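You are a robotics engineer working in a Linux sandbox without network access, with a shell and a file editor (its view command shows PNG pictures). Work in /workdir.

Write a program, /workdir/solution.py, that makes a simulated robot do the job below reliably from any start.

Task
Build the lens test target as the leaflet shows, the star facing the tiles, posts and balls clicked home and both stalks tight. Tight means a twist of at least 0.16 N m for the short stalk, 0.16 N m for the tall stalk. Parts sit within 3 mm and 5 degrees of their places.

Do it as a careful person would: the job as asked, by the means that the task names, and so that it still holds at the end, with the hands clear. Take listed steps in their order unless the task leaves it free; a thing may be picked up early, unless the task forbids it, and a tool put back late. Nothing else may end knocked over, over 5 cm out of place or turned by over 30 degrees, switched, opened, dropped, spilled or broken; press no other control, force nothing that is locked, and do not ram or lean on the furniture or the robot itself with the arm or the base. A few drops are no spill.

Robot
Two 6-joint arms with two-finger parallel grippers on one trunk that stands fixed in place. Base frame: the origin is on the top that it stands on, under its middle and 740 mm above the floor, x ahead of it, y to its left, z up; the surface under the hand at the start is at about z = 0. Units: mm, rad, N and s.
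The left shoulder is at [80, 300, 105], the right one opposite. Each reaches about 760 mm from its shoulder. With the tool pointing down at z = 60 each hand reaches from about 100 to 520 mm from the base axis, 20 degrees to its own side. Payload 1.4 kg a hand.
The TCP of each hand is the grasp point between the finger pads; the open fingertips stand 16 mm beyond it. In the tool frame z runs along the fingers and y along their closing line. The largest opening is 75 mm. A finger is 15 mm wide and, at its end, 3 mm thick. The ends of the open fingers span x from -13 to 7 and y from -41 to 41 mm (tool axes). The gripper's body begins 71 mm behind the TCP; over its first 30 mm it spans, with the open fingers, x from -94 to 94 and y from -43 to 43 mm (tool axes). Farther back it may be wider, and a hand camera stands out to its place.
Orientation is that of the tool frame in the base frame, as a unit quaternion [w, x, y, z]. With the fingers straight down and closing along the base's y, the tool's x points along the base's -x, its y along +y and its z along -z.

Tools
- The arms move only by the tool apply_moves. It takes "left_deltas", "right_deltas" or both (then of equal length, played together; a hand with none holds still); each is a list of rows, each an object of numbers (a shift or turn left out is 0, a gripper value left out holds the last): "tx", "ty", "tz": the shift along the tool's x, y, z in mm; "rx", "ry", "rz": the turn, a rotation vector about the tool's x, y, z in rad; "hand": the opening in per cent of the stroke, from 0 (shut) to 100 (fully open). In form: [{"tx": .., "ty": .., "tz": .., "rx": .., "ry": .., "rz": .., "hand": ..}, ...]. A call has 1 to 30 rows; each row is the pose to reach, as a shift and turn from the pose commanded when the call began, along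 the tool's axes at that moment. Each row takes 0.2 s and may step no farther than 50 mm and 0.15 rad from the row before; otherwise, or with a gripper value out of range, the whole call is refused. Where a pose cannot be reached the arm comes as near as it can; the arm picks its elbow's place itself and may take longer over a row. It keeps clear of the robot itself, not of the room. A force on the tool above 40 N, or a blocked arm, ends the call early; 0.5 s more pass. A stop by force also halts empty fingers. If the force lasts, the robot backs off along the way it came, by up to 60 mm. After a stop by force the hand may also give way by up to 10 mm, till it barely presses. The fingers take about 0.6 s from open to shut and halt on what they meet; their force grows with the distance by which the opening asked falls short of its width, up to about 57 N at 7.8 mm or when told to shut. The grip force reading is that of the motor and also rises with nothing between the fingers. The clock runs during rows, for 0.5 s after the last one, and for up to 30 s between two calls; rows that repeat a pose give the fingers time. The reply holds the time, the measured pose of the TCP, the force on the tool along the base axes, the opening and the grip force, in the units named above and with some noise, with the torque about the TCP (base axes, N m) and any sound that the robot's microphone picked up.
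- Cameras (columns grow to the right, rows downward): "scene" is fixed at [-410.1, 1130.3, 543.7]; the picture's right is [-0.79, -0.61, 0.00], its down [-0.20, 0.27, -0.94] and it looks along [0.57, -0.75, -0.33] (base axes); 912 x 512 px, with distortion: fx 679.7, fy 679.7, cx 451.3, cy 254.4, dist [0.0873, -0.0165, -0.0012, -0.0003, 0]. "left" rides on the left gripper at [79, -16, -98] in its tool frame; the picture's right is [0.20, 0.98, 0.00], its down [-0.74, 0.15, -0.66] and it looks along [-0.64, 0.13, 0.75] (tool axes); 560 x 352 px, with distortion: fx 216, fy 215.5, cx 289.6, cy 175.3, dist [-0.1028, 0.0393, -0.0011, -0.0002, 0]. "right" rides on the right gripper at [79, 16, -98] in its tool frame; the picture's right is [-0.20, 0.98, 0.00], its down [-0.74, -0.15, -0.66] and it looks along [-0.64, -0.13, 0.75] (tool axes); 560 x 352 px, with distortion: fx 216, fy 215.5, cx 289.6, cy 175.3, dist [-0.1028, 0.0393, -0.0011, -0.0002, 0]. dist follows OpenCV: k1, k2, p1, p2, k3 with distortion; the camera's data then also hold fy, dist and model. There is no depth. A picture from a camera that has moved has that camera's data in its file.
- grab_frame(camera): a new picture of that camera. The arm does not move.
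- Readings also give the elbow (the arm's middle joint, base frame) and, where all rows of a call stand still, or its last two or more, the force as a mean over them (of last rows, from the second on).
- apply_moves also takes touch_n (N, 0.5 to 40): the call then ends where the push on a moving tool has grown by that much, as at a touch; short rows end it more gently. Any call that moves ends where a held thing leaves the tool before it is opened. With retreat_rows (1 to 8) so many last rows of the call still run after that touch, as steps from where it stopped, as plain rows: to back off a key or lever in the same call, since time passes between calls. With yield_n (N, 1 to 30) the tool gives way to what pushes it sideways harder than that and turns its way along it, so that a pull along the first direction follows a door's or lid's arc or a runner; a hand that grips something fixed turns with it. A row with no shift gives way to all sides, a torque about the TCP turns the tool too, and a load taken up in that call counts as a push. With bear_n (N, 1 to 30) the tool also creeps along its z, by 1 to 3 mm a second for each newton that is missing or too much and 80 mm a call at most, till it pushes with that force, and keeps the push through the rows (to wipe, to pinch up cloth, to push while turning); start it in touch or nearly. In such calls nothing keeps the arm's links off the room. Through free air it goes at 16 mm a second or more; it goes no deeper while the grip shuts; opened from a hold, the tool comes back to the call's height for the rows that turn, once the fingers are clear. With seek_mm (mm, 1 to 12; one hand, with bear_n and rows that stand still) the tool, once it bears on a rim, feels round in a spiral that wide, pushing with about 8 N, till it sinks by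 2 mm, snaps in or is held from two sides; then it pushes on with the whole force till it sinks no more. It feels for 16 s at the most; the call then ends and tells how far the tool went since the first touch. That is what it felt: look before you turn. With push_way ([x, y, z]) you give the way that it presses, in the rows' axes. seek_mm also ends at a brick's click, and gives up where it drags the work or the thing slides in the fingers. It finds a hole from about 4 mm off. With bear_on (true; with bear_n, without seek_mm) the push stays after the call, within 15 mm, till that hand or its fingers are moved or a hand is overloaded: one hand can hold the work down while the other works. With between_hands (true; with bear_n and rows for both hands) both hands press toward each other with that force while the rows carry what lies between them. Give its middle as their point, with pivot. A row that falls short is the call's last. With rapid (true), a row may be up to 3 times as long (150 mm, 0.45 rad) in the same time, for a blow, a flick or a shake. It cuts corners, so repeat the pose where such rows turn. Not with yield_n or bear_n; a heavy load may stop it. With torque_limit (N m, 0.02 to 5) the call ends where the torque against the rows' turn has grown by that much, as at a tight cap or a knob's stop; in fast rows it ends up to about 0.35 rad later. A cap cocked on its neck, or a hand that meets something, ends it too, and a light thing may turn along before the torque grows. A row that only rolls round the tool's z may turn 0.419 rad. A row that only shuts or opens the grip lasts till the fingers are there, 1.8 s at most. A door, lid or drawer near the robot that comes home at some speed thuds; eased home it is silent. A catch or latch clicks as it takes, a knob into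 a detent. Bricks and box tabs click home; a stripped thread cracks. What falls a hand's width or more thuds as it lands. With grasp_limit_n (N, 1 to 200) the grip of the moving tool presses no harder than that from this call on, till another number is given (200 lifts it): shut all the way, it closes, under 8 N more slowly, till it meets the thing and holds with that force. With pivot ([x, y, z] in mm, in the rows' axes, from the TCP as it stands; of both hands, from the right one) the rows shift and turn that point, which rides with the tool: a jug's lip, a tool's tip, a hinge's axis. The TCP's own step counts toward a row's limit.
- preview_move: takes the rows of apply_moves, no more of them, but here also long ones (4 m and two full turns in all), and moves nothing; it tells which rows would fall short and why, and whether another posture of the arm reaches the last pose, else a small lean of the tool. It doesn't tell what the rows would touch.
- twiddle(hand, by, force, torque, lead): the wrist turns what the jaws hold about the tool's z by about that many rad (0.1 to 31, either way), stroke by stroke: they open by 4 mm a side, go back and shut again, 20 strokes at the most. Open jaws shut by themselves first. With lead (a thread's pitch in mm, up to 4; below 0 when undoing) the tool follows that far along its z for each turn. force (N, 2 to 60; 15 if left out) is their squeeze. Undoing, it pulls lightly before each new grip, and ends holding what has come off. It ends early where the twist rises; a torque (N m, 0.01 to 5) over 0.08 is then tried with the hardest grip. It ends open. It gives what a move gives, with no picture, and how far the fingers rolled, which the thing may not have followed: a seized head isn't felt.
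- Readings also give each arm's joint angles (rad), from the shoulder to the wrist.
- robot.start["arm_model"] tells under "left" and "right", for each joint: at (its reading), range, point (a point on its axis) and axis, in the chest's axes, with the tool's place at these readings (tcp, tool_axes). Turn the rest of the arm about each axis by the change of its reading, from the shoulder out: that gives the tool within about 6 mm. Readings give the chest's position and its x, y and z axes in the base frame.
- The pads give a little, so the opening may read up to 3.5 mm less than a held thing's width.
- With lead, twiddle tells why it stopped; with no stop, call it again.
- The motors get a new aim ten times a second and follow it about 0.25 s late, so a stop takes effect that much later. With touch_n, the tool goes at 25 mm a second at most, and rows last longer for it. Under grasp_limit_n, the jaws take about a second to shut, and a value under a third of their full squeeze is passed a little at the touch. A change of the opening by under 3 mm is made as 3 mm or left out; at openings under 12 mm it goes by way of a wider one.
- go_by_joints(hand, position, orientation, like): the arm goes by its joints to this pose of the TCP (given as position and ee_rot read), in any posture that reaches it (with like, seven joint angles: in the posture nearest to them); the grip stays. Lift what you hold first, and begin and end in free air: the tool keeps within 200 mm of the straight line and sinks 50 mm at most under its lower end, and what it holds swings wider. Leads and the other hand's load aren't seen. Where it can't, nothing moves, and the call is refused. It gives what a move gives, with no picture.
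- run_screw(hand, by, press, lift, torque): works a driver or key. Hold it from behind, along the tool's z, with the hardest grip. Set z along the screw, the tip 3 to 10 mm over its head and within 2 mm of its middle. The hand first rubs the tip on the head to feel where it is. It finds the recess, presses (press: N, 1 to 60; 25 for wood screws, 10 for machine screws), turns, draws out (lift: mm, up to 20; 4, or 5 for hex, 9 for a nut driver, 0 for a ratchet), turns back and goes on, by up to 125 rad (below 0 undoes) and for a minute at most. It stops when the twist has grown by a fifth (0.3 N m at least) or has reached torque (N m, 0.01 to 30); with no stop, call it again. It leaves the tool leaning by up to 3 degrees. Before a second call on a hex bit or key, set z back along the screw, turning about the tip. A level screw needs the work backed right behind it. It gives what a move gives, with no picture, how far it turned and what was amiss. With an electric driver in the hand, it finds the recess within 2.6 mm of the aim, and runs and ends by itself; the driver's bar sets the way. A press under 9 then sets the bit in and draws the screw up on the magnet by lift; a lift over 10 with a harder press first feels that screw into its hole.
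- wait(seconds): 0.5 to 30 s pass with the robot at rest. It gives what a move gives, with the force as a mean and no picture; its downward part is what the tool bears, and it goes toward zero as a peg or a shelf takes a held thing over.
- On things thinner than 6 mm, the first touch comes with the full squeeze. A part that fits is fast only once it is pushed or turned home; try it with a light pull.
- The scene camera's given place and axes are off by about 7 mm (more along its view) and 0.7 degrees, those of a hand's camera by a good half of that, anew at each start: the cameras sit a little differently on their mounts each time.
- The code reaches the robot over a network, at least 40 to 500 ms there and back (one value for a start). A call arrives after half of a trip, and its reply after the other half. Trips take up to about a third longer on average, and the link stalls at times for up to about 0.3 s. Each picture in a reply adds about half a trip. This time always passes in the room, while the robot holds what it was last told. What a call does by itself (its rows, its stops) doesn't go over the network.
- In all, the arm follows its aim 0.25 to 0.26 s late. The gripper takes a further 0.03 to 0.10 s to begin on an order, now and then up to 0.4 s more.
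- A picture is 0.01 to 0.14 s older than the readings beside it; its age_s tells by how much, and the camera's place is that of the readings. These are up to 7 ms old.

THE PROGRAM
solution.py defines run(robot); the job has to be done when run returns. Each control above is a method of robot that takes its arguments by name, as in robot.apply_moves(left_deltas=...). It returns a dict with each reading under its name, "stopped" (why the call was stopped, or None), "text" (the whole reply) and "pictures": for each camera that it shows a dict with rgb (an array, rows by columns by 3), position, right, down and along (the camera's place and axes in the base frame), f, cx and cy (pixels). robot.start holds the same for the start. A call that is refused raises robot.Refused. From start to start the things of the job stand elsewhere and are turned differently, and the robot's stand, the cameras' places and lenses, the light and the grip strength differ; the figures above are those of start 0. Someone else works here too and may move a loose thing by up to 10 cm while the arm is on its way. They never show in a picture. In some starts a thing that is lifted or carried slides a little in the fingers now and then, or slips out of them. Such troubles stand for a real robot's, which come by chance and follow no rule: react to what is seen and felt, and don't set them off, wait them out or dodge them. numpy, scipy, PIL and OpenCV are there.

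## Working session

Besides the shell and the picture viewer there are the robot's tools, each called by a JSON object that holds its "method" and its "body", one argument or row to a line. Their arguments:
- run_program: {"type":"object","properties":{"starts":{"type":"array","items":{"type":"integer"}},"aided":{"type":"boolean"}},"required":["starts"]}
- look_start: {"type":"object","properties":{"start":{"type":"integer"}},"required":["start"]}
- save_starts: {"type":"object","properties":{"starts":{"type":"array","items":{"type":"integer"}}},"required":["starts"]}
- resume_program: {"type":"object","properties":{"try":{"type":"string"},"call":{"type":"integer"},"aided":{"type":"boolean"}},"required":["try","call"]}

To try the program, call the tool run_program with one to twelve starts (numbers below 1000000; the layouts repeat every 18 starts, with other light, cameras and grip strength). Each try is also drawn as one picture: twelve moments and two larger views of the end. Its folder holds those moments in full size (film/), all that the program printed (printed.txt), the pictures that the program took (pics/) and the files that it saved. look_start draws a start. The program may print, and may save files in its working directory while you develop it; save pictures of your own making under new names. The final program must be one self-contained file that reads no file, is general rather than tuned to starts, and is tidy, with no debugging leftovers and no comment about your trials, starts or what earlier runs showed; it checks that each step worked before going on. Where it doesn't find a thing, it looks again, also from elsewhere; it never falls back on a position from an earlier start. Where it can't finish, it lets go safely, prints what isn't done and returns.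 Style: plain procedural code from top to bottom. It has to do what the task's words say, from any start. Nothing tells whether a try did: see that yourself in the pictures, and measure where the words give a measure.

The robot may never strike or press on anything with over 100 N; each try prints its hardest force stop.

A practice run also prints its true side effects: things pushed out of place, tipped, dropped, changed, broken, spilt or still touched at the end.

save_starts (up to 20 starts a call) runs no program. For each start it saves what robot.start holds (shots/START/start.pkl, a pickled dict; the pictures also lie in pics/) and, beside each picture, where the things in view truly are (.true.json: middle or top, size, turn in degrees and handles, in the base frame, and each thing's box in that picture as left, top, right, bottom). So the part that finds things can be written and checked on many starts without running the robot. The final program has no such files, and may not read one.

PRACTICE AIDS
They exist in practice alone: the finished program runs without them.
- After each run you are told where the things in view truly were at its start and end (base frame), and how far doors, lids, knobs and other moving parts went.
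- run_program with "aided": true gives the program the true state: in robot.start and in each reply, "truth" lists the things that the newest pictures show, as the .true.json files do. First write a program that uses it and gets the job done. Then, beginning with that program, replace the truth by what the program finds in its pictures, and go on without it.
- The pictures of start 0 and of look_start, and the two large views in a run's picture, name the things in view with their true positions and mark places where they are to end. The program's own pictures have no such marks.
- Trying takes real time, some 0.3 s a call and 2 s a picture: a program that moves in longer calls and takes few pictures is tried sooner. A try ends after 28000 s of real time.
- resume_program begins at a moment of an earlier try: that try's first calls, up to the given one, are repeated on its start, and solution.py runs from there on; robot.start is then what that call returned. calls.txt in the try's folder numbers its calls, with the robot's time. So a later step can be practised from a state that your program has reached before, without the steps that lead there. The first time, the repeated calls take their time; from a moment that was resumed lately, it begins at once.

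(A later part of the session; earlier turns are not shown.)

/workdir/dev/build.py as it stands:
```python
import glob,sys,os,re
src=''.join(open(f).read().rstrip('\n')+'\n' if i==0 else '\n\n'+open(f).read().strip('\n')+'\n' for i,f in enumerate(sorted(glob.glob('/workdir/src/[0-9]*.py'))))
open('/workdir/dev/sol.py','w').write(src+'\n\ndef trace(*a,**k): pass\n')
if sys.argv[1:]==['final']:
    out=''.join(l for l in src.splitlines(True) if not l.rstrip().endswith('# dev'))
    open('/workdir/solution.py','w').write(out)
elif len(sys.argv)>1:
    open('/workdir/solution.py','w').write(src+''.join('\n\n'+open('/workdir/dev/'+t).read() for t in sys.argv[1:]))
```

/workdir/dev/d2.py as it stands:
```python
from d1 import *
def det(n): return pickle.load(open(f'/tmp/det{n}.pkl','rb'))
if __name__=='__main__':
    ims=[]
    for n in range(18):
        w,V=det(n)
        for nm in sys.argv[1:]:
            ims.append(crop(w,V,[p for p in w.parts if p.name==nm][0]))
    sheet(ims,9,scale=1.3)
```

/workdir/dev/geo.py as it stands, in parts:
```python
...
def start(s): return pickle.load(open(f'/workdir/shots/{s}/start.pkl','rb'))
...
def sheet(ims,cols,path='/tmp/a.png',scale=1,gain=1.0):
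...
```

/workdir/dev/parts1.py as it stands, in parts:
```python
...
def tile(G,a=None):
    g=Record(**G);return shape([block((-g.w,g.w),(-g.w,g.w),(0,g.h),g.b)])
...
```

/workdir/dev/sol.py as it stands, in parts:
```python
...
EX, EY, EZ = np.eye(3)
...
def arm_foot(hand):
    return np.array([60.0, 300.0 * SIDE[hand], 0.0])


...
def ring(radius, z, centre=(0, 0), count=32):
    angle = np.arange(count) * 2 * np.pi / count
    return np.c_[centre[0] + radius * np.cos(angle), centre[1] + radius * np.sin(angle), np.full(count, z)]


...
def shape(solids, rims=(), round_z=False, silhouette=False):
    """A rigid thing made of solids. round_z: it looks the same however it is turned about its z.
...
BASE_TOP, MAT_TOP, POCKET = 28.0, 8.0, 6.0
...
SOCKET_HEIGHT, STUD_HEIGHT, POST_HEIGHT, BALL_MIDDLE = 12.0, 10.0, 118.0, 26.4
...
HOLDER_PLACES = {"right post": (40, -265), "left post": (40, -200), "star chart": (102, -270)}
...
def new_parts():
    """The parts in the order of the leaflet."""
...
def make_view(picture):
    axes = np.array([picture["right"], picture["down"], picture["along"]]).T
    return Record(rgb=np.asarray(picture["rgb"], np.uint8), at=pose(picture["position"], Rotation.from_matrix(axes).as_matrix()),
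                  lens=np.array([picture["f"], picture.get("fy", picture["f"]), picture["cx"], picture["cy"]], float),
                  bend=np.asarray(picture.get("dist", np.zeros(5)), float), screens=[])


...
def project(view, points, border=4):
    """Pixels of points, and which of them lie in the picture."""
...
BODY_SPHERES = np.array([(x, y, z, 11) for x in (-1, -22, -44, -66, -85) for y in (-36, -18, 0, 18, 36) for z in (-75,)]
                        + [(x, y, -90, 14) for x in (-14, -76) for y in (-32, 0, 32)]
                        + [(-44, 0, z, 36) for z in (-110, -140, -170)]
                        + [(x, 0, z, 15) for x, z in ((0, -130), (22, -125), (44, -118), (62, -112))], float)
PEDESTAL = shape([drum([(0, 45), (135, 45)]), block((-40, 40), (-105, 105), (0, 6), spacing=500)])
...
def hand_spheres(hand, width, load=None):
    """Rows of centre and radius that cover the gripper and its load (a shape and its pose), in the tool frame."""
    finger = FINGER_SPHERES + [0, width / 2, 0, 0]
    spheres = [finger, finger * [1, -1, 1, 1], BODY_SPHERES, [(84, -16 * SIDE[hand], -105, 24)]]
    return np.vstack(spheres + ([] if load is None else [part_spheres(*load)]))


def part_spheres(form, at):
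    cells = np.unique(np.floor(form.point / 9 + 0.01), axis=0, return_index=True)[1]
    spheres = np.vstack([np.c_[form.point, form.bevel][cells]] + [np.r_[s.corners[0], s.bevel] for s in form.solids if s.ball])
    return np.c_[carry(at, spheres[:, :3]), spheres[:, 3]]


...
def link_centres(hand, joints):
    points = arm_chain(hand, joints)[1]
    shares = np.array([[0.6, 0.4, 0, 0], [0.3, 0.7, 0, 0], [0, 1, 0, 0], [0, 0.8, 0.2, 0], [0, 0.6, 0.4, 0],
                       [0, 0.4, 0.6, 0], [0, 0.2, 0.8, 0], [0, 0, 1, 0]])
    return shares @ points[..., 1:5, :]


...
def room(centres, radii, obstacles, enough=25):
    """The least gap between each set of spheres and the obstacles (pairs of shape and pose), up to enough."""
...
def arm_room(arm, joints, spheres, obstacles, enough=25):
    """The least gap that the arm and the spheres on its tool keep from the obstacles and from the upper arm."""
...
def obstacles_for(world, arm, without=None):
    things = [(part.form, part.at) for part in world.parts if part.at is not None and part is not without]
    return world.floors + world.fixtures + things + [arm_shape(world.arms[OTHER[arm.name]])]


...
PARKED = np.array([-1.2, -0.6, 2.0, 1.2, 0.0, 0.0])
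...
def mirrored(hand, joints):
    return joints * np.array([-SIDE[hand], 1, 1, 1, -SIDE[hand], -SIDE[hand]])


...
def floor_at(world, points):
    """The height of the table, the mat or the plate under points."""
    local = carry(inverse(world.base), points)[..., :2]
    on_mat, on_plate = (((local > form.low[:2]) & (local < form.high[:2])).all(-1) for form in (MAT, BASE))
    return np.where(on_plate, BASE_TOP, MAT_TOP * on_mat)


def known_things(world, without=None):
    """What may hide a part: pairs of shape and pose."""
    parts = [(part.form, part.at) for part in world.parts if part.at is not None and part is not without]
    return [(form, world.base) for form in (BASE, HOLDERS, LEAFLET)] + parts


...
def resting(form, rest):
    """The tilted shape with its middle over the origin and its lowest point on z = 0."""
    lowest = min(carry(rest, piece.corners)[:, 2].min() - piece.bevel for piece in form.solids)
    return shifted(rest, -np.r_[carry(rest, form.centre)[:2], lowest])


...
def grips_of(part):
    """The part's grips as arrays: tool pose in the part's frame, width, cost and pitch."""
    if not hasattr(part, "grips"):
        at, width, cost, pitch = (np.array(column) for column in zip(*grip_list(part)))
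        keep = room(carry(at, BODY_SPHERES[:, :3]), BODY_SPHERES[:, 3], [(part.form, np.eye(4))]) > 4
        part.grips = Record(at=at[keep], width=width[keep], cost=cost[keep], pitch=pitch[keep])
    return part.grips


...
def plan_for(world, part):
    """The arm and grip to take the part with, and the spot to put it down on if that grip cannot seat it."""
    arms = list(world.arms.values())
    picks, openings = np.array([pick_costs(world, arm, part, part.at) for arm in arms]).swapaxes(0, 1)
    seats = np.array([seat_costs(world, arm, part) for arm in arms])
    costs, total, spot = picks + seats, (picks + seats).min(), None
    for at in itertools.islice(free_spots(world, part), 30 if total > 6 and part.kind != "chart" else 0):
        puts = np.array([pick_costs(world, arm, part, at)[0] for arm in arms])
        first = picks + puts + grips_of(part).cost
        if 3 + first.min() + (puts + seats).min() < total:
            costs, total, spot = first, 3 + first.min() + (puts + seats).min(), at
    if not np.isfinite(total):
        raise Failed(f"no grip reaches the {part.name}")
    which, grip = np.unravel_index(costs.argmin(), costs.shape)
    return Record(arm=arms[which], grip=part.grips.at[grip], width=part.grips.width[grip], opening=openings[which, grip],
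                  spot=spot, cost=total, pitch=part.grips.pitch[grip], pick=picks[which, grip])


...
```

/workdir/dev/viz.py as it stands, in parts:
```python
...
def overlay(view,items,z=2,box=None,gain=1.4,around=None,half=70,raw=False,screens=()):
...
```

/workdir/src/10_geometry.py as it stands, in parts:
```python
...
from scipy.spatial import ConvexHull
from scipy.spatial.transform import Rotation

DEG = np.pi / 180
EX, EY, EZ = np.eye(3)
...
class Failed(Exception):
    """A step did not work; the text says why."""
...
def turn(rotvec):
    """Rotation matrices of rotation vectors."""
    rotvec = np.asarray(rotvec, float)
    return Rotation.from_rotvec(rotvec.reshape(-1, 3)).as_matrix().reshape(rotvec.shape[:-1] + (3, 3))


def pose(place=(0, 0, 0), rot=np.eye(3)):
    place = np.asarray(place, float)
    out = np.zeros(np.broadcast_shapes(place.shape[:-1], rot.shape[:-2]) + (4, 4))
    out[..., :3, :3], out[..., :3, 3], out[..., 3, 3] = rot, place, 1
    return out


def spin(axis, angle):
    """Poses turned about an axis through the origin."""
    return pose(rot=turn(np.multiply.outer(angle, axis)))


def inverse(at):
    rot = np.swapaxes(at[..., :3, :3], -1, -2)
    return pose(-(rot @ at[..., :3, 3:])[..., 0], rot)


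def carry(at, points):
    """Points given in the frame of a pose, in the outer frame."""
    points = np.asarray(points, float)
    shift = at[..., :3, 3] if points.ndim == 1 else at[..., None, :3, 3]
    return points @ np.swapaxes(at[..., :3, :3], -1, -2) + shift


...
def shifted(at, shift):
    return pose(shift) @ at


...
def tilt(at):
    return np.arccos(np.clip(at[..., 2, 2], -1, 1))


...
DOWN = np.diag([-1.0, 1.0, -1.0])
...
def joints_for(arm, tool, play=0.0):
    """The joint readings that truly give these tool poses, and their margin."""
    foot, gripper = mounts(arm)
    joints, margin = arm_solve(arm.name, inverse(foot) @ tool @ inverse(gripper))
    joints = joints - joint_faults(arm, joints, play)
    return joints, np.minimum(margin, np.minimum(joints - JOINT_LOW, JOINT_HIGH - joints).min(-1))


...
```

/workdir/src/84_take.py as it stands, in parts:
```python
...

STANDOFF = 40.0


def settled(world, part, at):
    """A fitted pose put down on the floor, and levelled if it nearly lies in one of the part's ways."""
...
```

View /tmp/a.png

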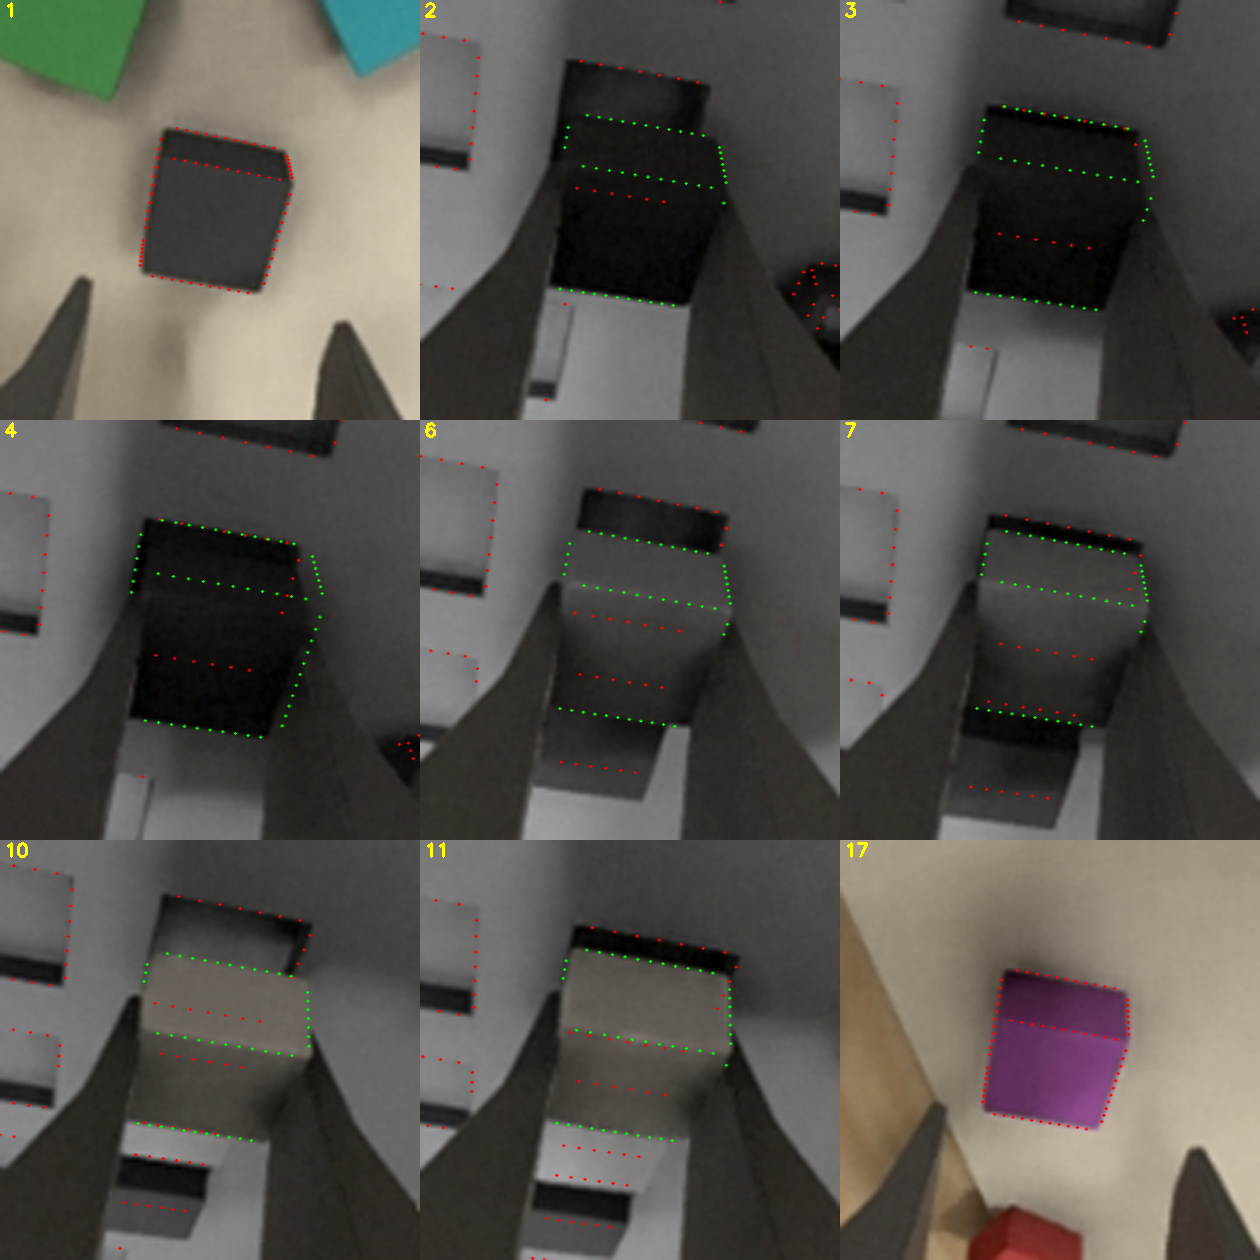

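```bash
cd /workdir; export OMP_NUM_THREADS=1 OPENBLAS_NUM_THREADS=1
cat > src/80_plan.py <<'E'
# ---------------------------------------------------------------- choosing grips

# For each kind of part: how far above its seat it first meets the base or what stands on it.
ENTRY = {"tile": POCKET, "post": SOCKET_HEIGHT, "chart": POST_HEIGHT - SOCKET_HEIGHT, "rail": 13, "ramp": POCKET,
         "stalk": STUD_HEIGHT, "ball": 9}
HOVER, LIFT, STANDOFF = 12.0, 25.0, 40.0
PICK_GAPS, RELEASE_GAP = (16.0, 8.0), 7.0
CHART_DROPS = (0, 15, 30, 45)


def pinches(azimuths, width, points, pitches, cost=0.0):
    """Grips that close across z on each point (x, y, z, how far along the fingers it lies, cost).
    At azimuth 0 they close along y; the fingers are pitched from straight down by each angle."""
    grips = []
    for azimuth, point, pitch, flip in itertools.product(azimuths, points, pitches, (0, np.pi)):
        rot = turn(azimuth * DEG * EZ) @ turn(pitch * DEG * EY) @ DOWN @ turn(flip * EZ)
        grips.append((pose(point[:3], rot) @ pose([1, 0, -point[3]]), width, cost + point[4] + (pitch / 70) ** 2, pitch))
    return grips


def grip_list(part):
    steep = range(-90, 91, 15)
    if part.kind == "tile":
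        return pinches((0, 90), 27.9, [(0, 0, 13, 11, 0), (0, 0, 11, 11, 0.3), (0, 0, 15, 10, 0.3)], range(-40, 41, 10))
    if part.kind == "post":
        points = [(0, 0, z, 3, cost) for z, cost in ((108, 0.3), (90, 0), (70, 0), (50, 0))]
        return pinches((0,), 19.8, points, steep, 0.2) + pinches((90,), 16, points, steep)
    if part.kind == "chart":
        points = [(0, y, z, 5, (y / 70) ** 2 + (z < 90) / 4) for y in range(-66, 67, 22) for z in (90, 70)]
        return pinches((90,), 4, points, range(-90, 91, 10))
    if part.kind == "rail":
        points = [(0, y, z, 11, (y / 50) ** 2 + (z - 7) / 4) for y in range(-66, 67, 22) for z in (7, 9.5)]
        return pinches((90,), 20, points, range(-70, 71, 10))
    if part.kind == "ramp":
        return pinches((0,), 35.8, [(10, 0, 28, 5, 0), (25, 0, 38, 5, 0.2), (-5, 0, 22, 7, 0.3)], range(-75, 76, 15))
    if part.kind == "stalk":
        top = part.form.high[2] - 9
        return (pinches((0,), 12.9, [(0, 0, top - 13, 5, 0), (0, 0, top - 7, 8, 0.5)], (0,))
                + pinches((0,), 12.9, [(0, 0, z, along, (along - 8) / 8) for z in (29, top - 9) for along in (8, 11.5)],
                          [side * angle for side in (1, -1) for angle in range(30, 131, 10)]))
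    return pinches((0,), 37.9, [(0, 0, BALL_MIDDLE, 4, 0), (0, 0, BALL_MIDDLE, 9, 0.3)], range(-90, 91, 10))


def grips_of(part):
    """The part's grips as arrays: tool pose in the part's frame, width, cost and pitch."""
    if not hasattr(part, "grips"):
        at, width, cost, pitch = (np.array(column) for column in zip(*grip_list(part)))
        keep = room(carry(at, BODY_SPHERES[:, :3]), BODY_SPHERES[:, 3], [(part.form, np.eye(4))]) > 4
        part.grips = Record(at=at[keep], width=width[keep], cost=cost[keep], pitch=pitch[keep])
    return part.grips


def backed(tool, distance):
    return tool @ pose(-distance * EZ)


def turned_alike(part, at):
    """The poses in which the part fills the same place."""
    return at @ spin(EZ, np.arange(part.turns) * 2 * np.pi / part.turns)


def strain(world, arm, part, stations, openings):
    """The cost of visiting each row of tool poses at its opening; inf where that is impossible."""
    joints, margin = joints_for(arm, stations)
    margin = margin.min(1)
    cost = np.where(margin > 0.04, 3 * np.clip(1 - margin / 0.25, 0, 1) ** 2, np.inf)
    others = obstacles_for(world, arm, part)[len(world.floors):]
    for opening in np.unique(openings):
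        spheres = hand_spheres(arm.name, opening)
        rows = np.flatnonzero(np.isfinite(cost) & (openings == opening))
        for chunk in np.array_split(rows, 1 + len(rows) // 100) if len(rows) else ():
            low = room(carry(stations[chunk], spheres[:, :3]), spheres[:, 3], world.floors, 4).min(1)
            side = arm_room(arm, joints[chunk], spheres, others, 12).min(1)
            cost[chunk] += np.where((low > 0.3) & (side > 1), 0.8 * (1 - low / 4) ** 2 + 4 * (1 - side / 12) ** 3, np.inf)
    return cost


def cheapest(costs, poses):
    """For each grip, the least of its costs over several poses, and that pose."""
    best = costs.argmin(0)
    return costs[best, np.arange(costs.shape[1])], poses[best]


def pick_costs(world, arm, part, at, spare):
    """For each grip: the cost of taking the part where it lies, with the fingers so much wider than it,
    and the pose of the part that the grip then goes with."""
    grips, poses = grips_of(part), at[None]
    if part.form.round_z:
        level = np.arctan2(-at[2, 1], -at[2, 0])
        poses = turned_alike(part, at) if tilt(at) < 0.3 else at[None] @ spin(EZ, level)
    tools = (poses[:, None] @ grips.at).reshape(-1, 4, 4)
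    stations = np.stack([tools, backed(tools, 15), backed(tools, STANDOFF), shifted(tools, LIFT * EZ)], 1)
    costs = strain(world, arm, part, stations, np.tile(grips.width + spare, len(poses)))
    costs += 6 * tools[:, 2, 1] ** 2 + 0.5 * (1 + tools[:, 2, 2]) + (spare < max(PICK_GAPS))
    return cheapest(costs.reshape(len(poses), -1), poses)


def seat_costs(world, arm, part, grips):
    """For each grip: the cost of seating the part, and the pose on the base in which it is let go."""
    seats, extra = turned_alike(part, world.base @ part.seat), np.zeros(part.turns)
    if part.kind == "chart":
        seats, extra = shifted(seats, np.multiply.outer(CHART_DROPS, EZ)), np.array(CHART_DROPS) / 12
    tools = (seats[:, None] @ grips.at).reshape(-1, 4, 4)
    hover = np.repeat((world.base @ part.seat)[2, 3] - seats[:, 2, 3] + ENTRY[part.kind] + HOVER, len(grips.at))[:, None] * EZ
    stations = np.stack([tools, shifted(tools, hover / 2), shifted(tools, hover), backed(tools, 30)], 1)
    usable = np.tile((grips.pitch == 0) | (part.kind != "stalk"), len(seats))
    costs = np.full(len(tools), np.inf)
    costs[usable] = strain(world, arm, part, stations[usable], np.tile(grips.width + RELEASE_GAP, len(seats))[usable])
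    return cheapest(costs.reshape(len(seats), -1) + extra[:, None] + grips.cost, seats)


def free_spots(world, part):
    """Poses on the open mat or table in which the part could be put down, in random order."""
    others = world.fixtures + known_things(world, part)
    rest = resting(part.form, part.rests[0])
    for _ in range(1500):
        place = np.r_[world.dice.uniform((150, -450), (480, 450)), 0]
        at = pose(place + floor_at(world, place) * EZ, turn(world.dice.uniform(0, 2 * np.pi) * EZ)) @ rest
        spheres = part_spheres(part.form, at)
        round_it = (spheres[:, None, :3] + ring(8, 0, count=4)).reshape(-1, 3)
        if np.ptp(floor_at(world, round_it)) == 0 and room(spheres[None, :, :3], spheres[:, 3], others)[0] > 20:
            yield at


def hands_apart(part, giver, taker, first, second):
    """The gap between two hands at these grips on a part, also while they come and go."""
    one, two = (np.vstack([np.c_[carry(backed(part.grips.at[grip], back), spheres[:, :3]), spheres[:, 3]] for back in (0, 30)])
                for grip, spheres in ((first, hand_spheres(giver.name, part.grips.width[first] + RELEASE_GAP)),
                                      (second, hand_spheres(taker.name, part.grips.width[second] + max(PICK_GAPS)))))
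    return (cdist(one[:, :3], two[:, :3]) - one[:, 3:] - two[:, 3]).min()


def meeting(world, part, giver, taker, first, second):
    """A pose in the air in which one hand can pass the part on to the other, and its cost."""
    places = world.dice.uniform((200, -150, 170), (400, 150, 330), (3000, 3))
    poses = pose(places, Rotation.random(len(places), random_state=world.dice).as_matrix()) @ pose(-part.form.centre)
    sides = ((giver, first), (taker, second))
    stations = [np.stack([backed(poses @ part.grips.at[grip], back) for back in (0, STANDOFF)], 1) for _, grip in sides]
    margin = np.min([joints_for(arm, tools)[1].min(1) for (arm, _), tools in zip(sides, stations)], 0)
    for index in np.argsort(-margin)[:min(12, (margin > 0.1).sum())]:
        joints = [joints_for(arm, tools[index])[0] for (arm, _), tools in zip(sides, stations)]
        links = [link_centres(arm.name, rows).reshape(-1, 3) for (arm, _), rows in zip(sides, joints)]
        gaps = [arm_room(arm, rows, hand_spheres(arm.name, 40, (part.form, inverse(part.grips.at[grip]))),
                         obstacles_for(world, arm, part)[:-1]).min() for (arm, grip), rows in zip(sides, joints)]
        if min(gaps) >= 25 and cdist(*links).min() > 150:
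            return 3 * np.clip(1 - margin[index] / 0.25, 0, 1) ** 2, poses[index]
    return np.inf, None


def plan_for(world, part):
    """How to take a part, and where to take it: to its seat, to a spot on the table, or to the other hand."""
    arms, grips = list(world.arms.values()), grips_of(part)
    picks = [[pick_costs(world, arm, part, part.at, spare) for spare in PICK_GAPS] for arm in arms]
    costs = np.array([[cost for cost, _ in row] for row in picks])
    takes, seats = costs.min(1), np.array([seat_costs(world, arm, part, grips)[0] for arm in arms])

    def plan(totals, **way):
        which, grip = np.unravel_index(totals.argmin(), totals.shape)
        spare = costs[which, :, grip].argmin()
        return Record(**dict(dict(spot=None, meeting=None), **way), arm=arms[which], at=picks[which][spare][1][grip],
                      grip=grips.at[grip], width=grips.width[grip], pitch=grips.pitch[grip],
                      opening=grips.width[grip] + PICK_GAPS[spare], cost=totals.min())

    best = plan(takes + seats)
    for at in itertools.islice(free_spots(world, part), 0 if part.kind == "chart" else 12 if part.form.round_z else 40):
        if best.cost < 6:
            break
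        puts = [pick_costs(world, arm, part, at, max(PICK_GAPS)) for arm in arms]
        rests = np.array([cost for cost, _ in puts])
        other = plan(takes + rests + grips.cost + 3 + (rests + seats).min())
        if other.cost < best.cost:
            which, grip = np.unravel_index((takes + rests + grips.cost).argmin(), takes.shape)
            best, other.spot = other, puts[which][1][grip]
    for which in range(2) if part.kind in ("chart", "rail", "ramp", "post") else ():
        giver, taker = arms[which], arms[1 - which]
        totals = (takes[which] + grips.cost)[:, None] + seats[1 - which] + 4
        tries = 0
        for first, second in zip(*np.unravel_index(np.argsort(totals, None)[:400], totals.shape)):
            if not totals[first, second] < best.cost or tries > 12:
                break
            if hands_apart(part, giver, taker, first, second) > 20:
                cost, at = meeting(world, part, giver, taker, first, second)
                only = np.full(takes.shape, np.inf)
                only[which, first], tries = totals[first, second] + cost, tries + 1
                if only.min() < best.cost:
                    best = plan(only, meeting=at, second=Record(arm=taker, grip=grips.at[second], width=grips.width[second],
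                                                                pitch=grips.pitch[second]))
    if not np.isfinite(best.cost):
        raise Failed(f"no grip reaches the {part.name}")
    return best
E
python3 - <<'E'
p='/workdir/src/10_geometry.py';s=open(p).read()
s=s.replace("from scipy.spatial.transform","from scipy.spatial.distance import cdist\nfrom scipy.spatial.transform")
open(p,'w').write(s)
p='/workdir/src/84_take.py';s=open(p).read()
s=s.replace("STANDOFF = 40.0\n\n\n","")
open(p,'w').write(s)
E
python3 dev/build.py; cd dev; cat > p0.py <<'E'
from d2 import *
def prep(n):
    w,V=det(n)
    for old,new in zip(w.parts,new_parts()):
        at=old.at;old.__dict__.update(vars(new));old.at=at
    for a in w.arms.values(): a.joints=mirrored(a.name,PARKED)
    for p in w.parts:
        if p.name in HOLDER_PLACES: p.at=pose(np.r_[p.at[:2,3],MAT_TOP],w.base[:3,:3])
        elif p.at is not None: p.at=settled(w,p,p.at)
    return w
if __name__=='__main__':
  for n in map(int,sys.argv[1:]):
    w=prep(n);out=[];t=time.time()
    for p in w.parts:
        if p.at is None: continue
        try:
            t1=time.time();pl=plan_for(w,p);t1=time.time()-t1
            out.append('%s:%s%.1f/%d%s%s'%(p.name[:2]+p.kind[:1],pl.arm.name[0].upper(),pl.cost,pl.pitch,'*' if pl.spot is not None else '>%d'%pl.second.pitch if pl.meeting is not None else '','(%ds)'%t1 if t1>6 else ''))
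        except Failed as e: out.append(p.name+' FAIL')
        p.at=w.base@p.seat
    print(n,'%ds'%(time.time()-t),w.base[:2,3].round(),' '.join(out),flush=True)
E
(python3 p0.py 0 1 2 3 4 5 6 7 8 > /tmp/o1 2>&1 &  python3 p0.py 9 10 11 12 13 14 15 16 17 > /tmp/o2 2>&1; wait); cat /tmp/o1 /tmp/o2
```

```text
0 29s [373. 130.] blt:L0.1/0 grt:L0.1/0 wht:L0.6/20 yet:L0.1/0 put:L0.4/10 tet:L0.1/0 blt:L0.1/0 grt:L0.1/0 ret:L0.8/20 rip:R0.8/-45 lep:L0.8/-45 stc:R6.2/-70 rar:L3.0/40 rar:R0.1/-15 tas:R6.0/-70*(10s) shs:R6.2/-60*(12s) grb:R1.0/-70 mib:R0.6/-50
1 18s [371. -15.] blt:L1.0/-30 grt:L0.6/20 wht:L0.3/-10 yet:L0.6/20 put:L1.1/10 tet:L0.1/0 blt:L0.6/-10 grt:L0.1/0 ret:L0.1/0 rip:R0.5/-30 lep:R1.0/-45 stc:R12.7/10>60 rar:R2.5/30 rar:R5.7/45* tas:R5.3/-50*(6s) shs:R2.2/0 grb:L1.3/-30 mib:R0.9/-40
2 14s [ 386. -265.] blt:R0.3/-10 grt:R0.1/0 wht:R0.1/0 yet:R0.1/0 put:R2.0/-30 tet:R0.2/0 blt:R0.6/-20 grt:R2.4/40 ret:R0.2/0 rip:R0.4/-15 lep:R0.3/-15 star chart FAIL rar:R9.3/10>-70 rar:R2.0/-15 tas:R0.8/0 shs:R0.0/0 grb:R1.0/-70
3 20s [375. 135.] blt:L0.1/0 grt:L0.1/0 wht:L0.6/20 yet:L0.1/0 put:L0.2/0 tet:L1.0/-20 blt:L0.3/-10 grt:L0.2/0 ret:L0.2/0 rip:R0.8/-45 lep:L0.8/-45 stc:R6.1/-70 rar:L2.7/30 rar:R3.2/0* tas:L7.5/-70*(10s) shs:L2.5/0 grb:L0.6/-40 mib:R0.7/-50
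4 13s [371. -24.] blt:L1.0/30 grt:L0.6/20 wht:L0.3/-10 yet:L6.0/40* put:L0.4/-10 tet:L0.2/0 blt:L0.3/10 grt:L0.2/0 ret:L3.2/-40 rip:R0.5/-30 lep:R1.0/-45 star chart FAIL rar:L3.0/-40 rar:R0.1/-15 tas:R5.8/50* shs:R2.6/0 grb:R1.9/-50 mib:R0.8/-60
5 23s [374.  28.] blt:L0.6/20 grt:L0.3/10 wht:L0.8/-20 yet:L0.3/10 put:L0.2/0 tet:L0.7/-20 blt:L0.1/0 grt:L1.1/-10 ret:L0.2/0 rip:R0.5/-30 lep:R1.5/-60 stc:R11.2/-30>60 rar:R2.2/-50 rar:R3.1/0* tall stalk FAIL shs:L3.6/40* grb:R0.6/-50 mib:R0.8/-60
6 22s [369.  34.] blt:L0.6/-20 grt:L0.3/-10 wht:L0.1/0 yet:L2.1/0 put:L0.1/0 tet:L0.1/0 blt:L0.6/20 grt:L0.1/0 ret:L0.1/0 rip:R0.5/-30 lep:R1.3/-60 stc:R10.8/-30>60 rar:L1.8/-40 rar:R1.2/0 tas:L4.5/60* short stalk FAIL grb:R0.6/-50 mib:R0.7/-50
7 31s [332.  78.] blt:L0.1/0 grt:L0.1/0 wht:L0.1/0 yet:L0.1/0 put:L0.1/0 tet:L0.1/0 blt:L0.1/0 grt:L0.1/0 ret:L0.1/0 rip:R0.5/-30 lep:L0.6/45 stc:R5.5/-50 rar:L1.5/-40 rar:R0.1/-15 tall stalk FAIL short stalk FAIL grb:L0.4/-30 mib:R3.8/-80
8 15s [336. -22.] blt:L2.6/40 grt:L0.3/-10 wht:L0.3/-10 yellow tile FAIL put:L0.4/-10 tet:L0.2/0 blt:L0.3/10 grt:L0.2/0 ret:L0.2/0 rip:R0.3/-15 lep:R0.8/-45 star chart FAIL rar:R1.1/40 rar:R0.1/-15 tas:R5.7/-50* shs:R1.8/0 grb:R1.7/-60 mib:R1.2/-60
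9 15s [380.  31.] blt:L0.6/20 grt:L0.3/-10 wht:L0.1/0 yet:L4.2/40* put:L0.2/0 tet:L0.2/0 blt:L0.1/0 grt:L0.4/-10 ret:L0.2/0 rip:R0.5/-30 lep:R1.7/-60 stc:R13.1/-30>60 rar:L3.5/40 rar:R0.2/-15 tas:L5.0/60* shs:L4.2/-30* grb:R0.9/-60 mib:R0.4/-40
10 36s [383. -75.] blt:R0.5/-10 grt:L1.3/30 wht:L0.9/20 yet:R1.3/-20 put:L0.8/-20 tet:L0.4/-10 blt:L1.3/-30 grt:L0.7/-20 ret:L0.4/-10 rip:R0.3/-15 lep:R0.8/-45 star chart FAIL rar:R2.8/40 rar:R5.4/30* tall stalk FAIL short stalk FAIL grb:R1.0/-70 mib:R1.1/-50
11 21s [377. 131.] blt:L0.8/-20 grt:L0.1/0 wht:L0.3/10 yet:L0.1/0 put:L0.2/0 tet:L0.2/0 blt:L4.0/40* grt:L0.8/20 ret:L0.2/0 rip:R0.8/-45 lep:L0.8/-45 stc:R6.0/-70 rar:L4.9/-40 rar:R0.4/-15 tas:L4.1/-40* short stalk FAIL grb:R0.9/-60 mib:R5.0/-70*
12 18s [377.  30.] blt:L0.6/-20 grt:L0.3/-10 wht:L0.2/0 yet:L0.3/-10 put:L0.2/0 tet:L0.2/0 blt:L0.1/0 grt:L0.4/0 ret:L0.2/0 rip:R0.5/-30 lep:R1.7/-60 stc:R11.4/-30>60 rar:R2.3/50 rar:R0.1/-15 tas:R5.7/-70* short stalk FAIL grey ball FAIL mib:R0.7/-50
13 23s [370.  18.] blt:L0.9/20 grt:L0.5/-10 wht:L0.3/10 yet:L0.5/-10 put:L0.4/10 tet:L0.2/0 blt:L0.9/-10 grt:L0.3/0 ret:L0.8/20 rip:R0.5/-30 lep:R1.2/-60 stc:R11.0/0>60 rar:R2.0/40 rar:R4.7/-15* tas:R4.2/30* shs:R8.4/-60*(12s) grb:R0.6/-50 mib:R0.4/-40
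14 22s [384.  32.] blt:L0.6/20 grt:L0.3/-10 wht:L1.3/-40 yet:L0.7/-10 put:L0.4/0 tet:L0.2/0 blt:L0.3/10 grt:L0.2/0 ret:L0.2/0 rip:R0.5/-30 lep:R1.8/-60 stc:R12.7/-30>60 rar:L2.3/40 rar:R4.6/30* tall stalk FAIL shs:L3.6/40* grb:L0.4/-30 mib:R1.8/-50
15 17s [376.  87.] blt:L0.3/10 grt:L0.1/0 wht:L1.4/-30 yellow tile FAIL put:L0.1/0 tet:L0.1/0 blt:L0.1/0 grt:L1.3/30 ret:L0.1/0 rip:R0.7/-30 lep:L1.2/45 stc:R9.8/-40>60 rar:L2.3/40 rar:R0.1/-15 tas:R3.5/0* shs:L3.3/30* grb:R0.7/-50 mib:L5.5/-90*
16 32s [379. -68.] blt:L1.6/40 grt:R1.0/-20 wht:L0.7/20 yet:L1.3/-30 put:L0.8/20 tet:L0.4/10 blt:L0.9/-20 grt:L2.5/-40 ret:R0.2/0 rip:R0.3/-15 lep:R0.8/-45 stc:R12.7/10>60 rar:L5.9/-10* rar:R0.1/-15 tas:R10.0/-70*(12s) short stalk FAIL grb:R0.8/-60 mib:R0.3/-30
17 21s [377.  80.] blt:L0.3/-10 grt:L0.1/0 wht:L0.5/-10 yet:L0.1/0 put:L0.2/0 tet:L0.2/0 blt:L0.1/0 grt:L0.3/0 ret:L0.7/-20 rip:R0.5/-30 lep:L1.1/45 stc:R8.9/-40>60 rar:L1.3/30 rar:R3.5/0* tas:L4.2/50*(9s) shs:R5.2/-60* grb:L1.3/-80 mib:R0.6/-50
```

```bash
cd /workdir/dev; export OMP_NUM_THREADS=1 OPENBLAS_NUM_THREADS=1; cat > p1.py <<'E'
from p0 import *
def why(w,a,p,st,op,desc):
    j,m=joints_for(a,st);m=m.min(1);ok=m>.04
    if not ok.any(): return 'ik%.2f'%m.max()
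    sp=hand_spheres(a.name,op);idx=np.flatnonzero(ok)[:400];st=st[idx];j=j[idx]
    low=room(carry(st,sp[:,:3]),sp[:,3],w.floors,4).min(1);side=arm_room(a,j,sp,obstacles_for(w,a,p)[4:],12).min(1)
    k=np.minimum(low+.7,side).argmax();s=''
    if not(low[k]>.3 and side[k]>1):
        obs=obstacles_for(w,a,p)[4:];g=[arm_room(a,j[k],sp,[o],12).min() for o in obs];i=int(np.argmin(g))
        nm=(['pole','pedL','pedR','leaflet']+[q.name for q in w.parts if q.at is not None and q is not p]+['other arm'])[i]
        s='(l%.0f s%.0f %s own%.0f pitch%d m%.2f)'%(low[k],side[k],nm,arm_room(a,j[k],sp,[],12).min(),desc[idx[k]],m[idx[k]])
    return 'ok%d/%d'%(((low>.3)&(side>1)).sum(),ok.sum())+s
def upto(n,nm):
    w=prep(n)
    for p in w.parts:
        if p.name==nm: return w,p
        p.at=w.base@p.seat
if __name__=='__main__':
  nm=sys.argv[1]
  for n in map(int,sys.argv[2:]):
    w,p=upto(n,nm);g=grips_of(p);out=[]
    for a in w.arms.values():
        at=pick_costs(w,a,p,p.at,8)[1][0]
        T=at@g.at;out.append(a.name[0]+' pick '+why(w,a,p,np.stack([T,backed(T,15),backed(T,40),shifted(T,LIFT*EZ)],1),g.width[0]+8,g.pitch))
        c=seat_costs(w,a,p,g)[0];out.append('seat %d %.1f'%(np.isfinite(c).sum(),c.min()))
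        if p.kind=='chart':
            T=shifted(w.base@p.seat@g.at,45*EZ);out.append(why(w,a,p,np.stack([T,shifted(T,36*EZ),shifted(T,73*EZ),backed(T,30)],1),11,g.pitch))
    print(nm,n,w.base[:2,3].round(),carry(p.at,p.form.centre).round(),round(tilt(p.at)/DEG),' '.join(out))
E
python3 p1.py "star chart" 2 4 8 10 1 16; python3 p1.py "yellow tile" 8 15 4 9; python3 p1.py "grey ball" 12; python3 p1.py "tall stalk" 5 7 10 14;  python3 p1.py "short stalk" 6 7 10 11 12 16
```

```text
star chart 2 [ 386. -265.] [ 495. -534.   59.] 0 l pick ik-0.12 seat 4 6.9 ok4/9 r pick ok56/92 seat 0 inf ik-0.51
star chart 4 [371. -24.] [ 475. -296.   59.] 0 l pick ok0/14(l-8 s-22 right post own12 pitch70 m0.08) seat 20 1.7 ok20/28 r pick ok3/3 seat 17 2.1 ok17/33
star chart 8 [336. -22.] [ 436. -291.   59.] 0 l pick ok0/20(l-5 s-13 right post own12 pitch60 m0.10) seat 24 1.1 ok24/34 r pick ok64/64 seat 28 1.2 ok28/42
star chart 10 [383. -75.] [ 491. -345.   59.] 0 l pick ok0/2(l-25 s-18 right post own12 pitch90 m0.06) seat 14 3.8 ok14/22 r pick ok1/1 seat 8 2.5 ok8/21
star chart 1 [371. -15.] [ 478. -287.   59.] 0 l pick ok0/16(l-8 s-23 right post own12 pitch70 m0.13) seat 23 1.5 ok23/32 r pick ok8/8 seat 19 2.0 ok19/35
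star chart 16 [379. -68.] [ 482. -336.   59.] 0 l pick ok0/4(l-26 s-25 right post own12 pitch90 m0.13) seat 15 3.8 ok15/23 r pick ok16/16 seat 11 1.9 ok11/28
yellow tile 8 [336. -22.] [141. 304.  14.] 22 l pick ok0/36(l4 s-36 pole own-36 pitch40 m0.20) seat 44 0.5 r pick ok0/6(l4 s-43 pedL own12 pitch30 m0.07) seat 48 0.1
yellow tile 15 [376.  87.] [182. 342.  15.] 25 l pick ok0/66(l4 s-3 pole own-3 pitch40 m0.25) seat 36 0.1 r pick ik-0.01 seat 24 0.5
yellow tile 4 [371. -24.] [172. 293.  13.] 13 l pick ok3/69 seat 24 0.7 r pick ok0/3(l-3 s-39 other arm own12 pitch-40 m0.12) seat 52 0.1
yellow tile 9 [380.  31.] [184. 329.  14.] 17 l pick ok6/66 seat 36 0.3 r pick ik-0.12 seat 36 0.3
grey ball 12 [377.  30.] [ 145. -256.   18.] 77 l pick ok0/12(l4 s-6 pedR own12 pitch-30 m0.30) seat 64 0.1 r pick ok0/34(l4 s-11 pole own-11 pitch-90 m0.26) seat 20 0.5
tall stalk 5 [374.  28.] [ 295. -394.   14.] 90 l pick ok0/2(l-95 s-21 grey ball own12 pitch0 m0.21) seat 4 0.4 r pick ok9/37 seat 0 inf
tall stalk 7 [332.  78.] [ 277. -250.   18.] 95 l pick ik-0.01 seat 4 0.2 r pick ok23/31 seat 0 inf
tall stalk 10 [383. -75.] [ 347. -350.   52.] 0 l pick ik-0.12 seat 0 inf r pick ok32/42 seat 0 inf
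tall stalk 14 [384.  32.] [ 329. -262.   18.] 96 l pick ik-0.12 seat 4 0.6 r pick ok24/34 seat 0 inf
short stalk 6 [369.  34.] [ 330. -189.   17.] 101 l pick ik-0.12 seat 4 0.0 r pick ok10/20 seat 0 inf
short stalk 7 [332.  78.] [ 267. -124.   17.] 102 l pick ok8/28 seat 4 0.0 r pick ok27/49 seat 0 inf
short stalk 10 [383. -75.] [ 335. -259.   17.] 101 l pick ik-0.12 seat 4 0.0 r pick ok23/76 seat 4 0.4
short stalk 11 [377. 131.] [ 332. -111.   17.] 102 l pick ok10/53 seat 4 0.0 r pick ok15/36 seat 0 inf
short stalk 12 [377.  30.] [ 327. -293.   17.] 102 l pick ik-0.12 seat 4 0.0 r pick ok15/23 seat 0 inf
short stalk 16 [379. -68.] [ 413. -525.    9.] 102 l pick ik-0.12 seat 4 0.0 r pick ok30/44 seat 4 0.2
```

```bash
cd /workdir/dev; export OMP_NUM_THREADS=1 OPENBLAS_NUM_THREADS=1; cat > p3.py <<'E'
from p1 import *
for n,nm in((8,'yellow tile'),(15,'yellow tile'),(12,'grey ball'),(3,'yellow tile')):
    w,p=upto(n,nm);c=carry(p.at,p.form.centre if p.kind=='tile' else BALL_MIDDLE*EZ);print(n,c.round(),'axes',p.at[:3,:3].T.round(2).tolist())
    D=[(az,pi,ro) for az in range(0,360,10) for pi in range(-50,51,10) for ro in(-30,-20,-10,0,10,20,30)]
    T=np.array([pose(c+3*EZ,turn(az*DEG*EZ)@turn(ro*DEG*EX)@turn(pi*DEG*EY)@DOWN)@pose([1,0,-10]) for az,pi,ro in D]);D=np.array(D)
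    for a in w.arms.values():
        st=np.stack([T,backed(T,40)],1);j,m=joints_for(a,st);m=m.min(1);ok=np.flatnonzero(m>.04);sp=hand_spheres(a.name,p.form.high[0]*2+12)
        if not len(ok): continue
        low=np.concatenate([room(carry(st[k],sp[:,:3]),sp[:,3],w.floors,4).min(1) for k in np.array_split(ok,20) if len(k)])
        side=np.concatenate([arm_room(a,j[k],sp,obstacles_for(w,a,p)[4:],25).min(1) for k in np.array_split(ok,20) if len(k)])
        o=[k for k in np.argsort(-side) if low[k]>-1][:12]
        print(' ',a.name,len(ok),[(D[ok[k]].tolist(),round(side[k]),round(m[ok[k]],2)) for k in o])
E
python3 p3.py | sed 's/np.float64//g'
```

```text
8 [141. 304.  14.] axes [[0.16, -0.99, -0.02], [0.91, 0.14, 0.38], [-0.37, -0.08, 0.92]]
  left 1376 [([70, 40, 0], 10, (0.17)), ([60, 30, 0], 7, (0.19)), ([60, 40, 0], 7, (0.15)), ([20, 10, 20], 5, (0.19)), ([80, 40, 0], 3, (0.18)), ([50, 40, 0], 3, (0.14)), ([50, 30, 0], 1, (0.18)), ([70, 30, 0], 1, (0.19)), ([50, 20, 0], 0, (0.21)), ([40, 40, 0], -2, (0.13)), ([20, 30, 10], -2, (0.15)), ([60, 20, 0], -3, (0.21))]
  right 248 [([320, 40, 10], 8, (0.08)), ([150, -40, -20], 3, (0.13)), ([320, 30, 10], 0, (0.07)), ([330, 30, 20], -3, (0.12)), ([320, 30, 20], -3, (0.09)), ([140, -40, -20], -7, (0.21)), ([90, -40, 0], -12, (0.18)), ([90, -50, 0], -12, (0.32)), ([100, -40, 0], -13, (0.16)), ([110, -40, 0], -13, (0.11)), ([40, -30, 20], -13, (0.14)), ([80, -40, 0], -14, (0.18))]
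15 [182. 342.  15.] axes [[0.47, 0.85, 0.23], [-0.78, 0.52, -0.36], [-0.42, -0.01, 0.91]]
  left 1681 [([40, 20, 10], 25, (0.21)), ([70, 0, 10], 25, (0.3)), ([320, 0, -10], 25, (0.29)), ([110, -10, 10], 25, (0.22)), ([110, -20, 10], 25, (0.17)), ([70, 10, 0], 25, (0.32)), ([70, 10, 10], 25, (0.26)), ([60, 10, 0], 25, (0.32)), ([60, 10, 10], 25, (0.27)), ([70, 20, 0], 25, (0.27)), ([70, 20, 10], 25, (0.22)), ([90, 10, 10], 25, (0.26))]
  right 94 [([80, -50, 0], 5, (0.17)), ([90, -50, -10], 5, (0.19)), ([80, -50, -10], 0, (0.18)), ([120, -40, -20], -1, (0.06)), ([70, -50, 0], -3, (0.17)), ([110, -40, -20], -4, (0.08)), ([320, 20, 30], -7, (0.12)), ([100, -40, -20], -8, (0.06)), ([320, 10, 30], -8, (0.05)), ([60, -50, 0], -8, (0.13)), ([70, -50, -10], -8, (0.14)), ([130, -40, -30], -8, (0.18))]
12 [ 143. -254.   19.] axes [[-0.24, 0.07, -0.97], [-0.66, -0.74, 0.12], [-0.71, 0.67, 0.22]]
  left 455 [([0, 30, -30], 25, (0.05)), ([240, -50, -30], 21, (0.05)), ([220, -40, 0], 18, (0.05)), ([310, -10, -30], 18, (0.07)), ([20, 40, -20], 18, (0.17)), ([270, -30, -30], 17, (0.09)), ([190, -40, 20], 17, (0.09)), ([330, 0, -30], 16, (0.09)), ([290, -20, -30], 16, (0.09)), ([310, -50, -30], 16, (0.52)), ([300, -50, -30], 15, (0.51)), ([30, 40, -10], 15, (0.19))]
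  right 1522 [([350, 30, -10], 25, (0.15)), ([10, 30, -20], 25, (0.12)), ([10, 20, -30], 25, (0.12)), ([10, 10, -30], 25, (0.16)), ([10, 30, -30], 25, (0.07)), ([340, 30, -30], 25, (0.06)), ([340, 20, -30], 25, (0.1)), ([20, 30, -30], 25, (0.09)), ([350, 30, -20], 25, (0.11)), ([0, 10, -30], 25, (0.14)), ([0, 20, -20], 25, (0.16)), ([0, 20, -30], 25, (0.11))]
3 [119. 406.   9.] axes [[0.01, -1.0, -0.0], [1.0, 0.01, 0.0], [-0.0, -0.0, 1.0]]
  left 1629 [([20, 30, -10], 15, (0.15)), ([10, 0, -20], 15, (0.24)), ([10, 0, -10], 14, (0.31)), ([10, 10, -10], 14, (0.27)), ([10, 20, -10], 14, (0.22)), ([10, 30, -10], 14, (0.16)), ([20, 0, -20], 14, (0.26)), ([10, -10, -10], 12, (0.32)), ([180, 0, 20], 12, (0.16)), ([0, 0, 0], 11, (0.35)), ([0, 0, -10], 11, (0.3)), ([0, 0, -20], 11, (0.22))]
  right 6 []
```

```bash
cd /workdir/dev; cat > /tmp/z.py <<'E'
import sys;sys.path.insert(0,'/workdir/dev')
from p1 import *
w,V=det(8);p=[p for p in w.parts if p.name=='yellow tile'][0]
c=np.array([90,300,60.])
vs=sorted([v for v in V if project(v,c,30)[1]],key=lambda v:np.linalg.norm(v.at[:3,3]-c))[:5]
ims=[overlay(v,[(PEDESTAL,pose(arm_foot('left'))),(p.form,p.at)],z=3,around=c,half=100,raw=True) for v in vs]
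s=start(8)['pictures']['scene'];v=make_view(s);ims.append(overlay(v,[(PEDESTAL,pose(arm_foot('left')))],z=3,around=c,half=100))
sheet(ims,3)
E
python3 /tmp/z.py
```

```text
(no output)
```

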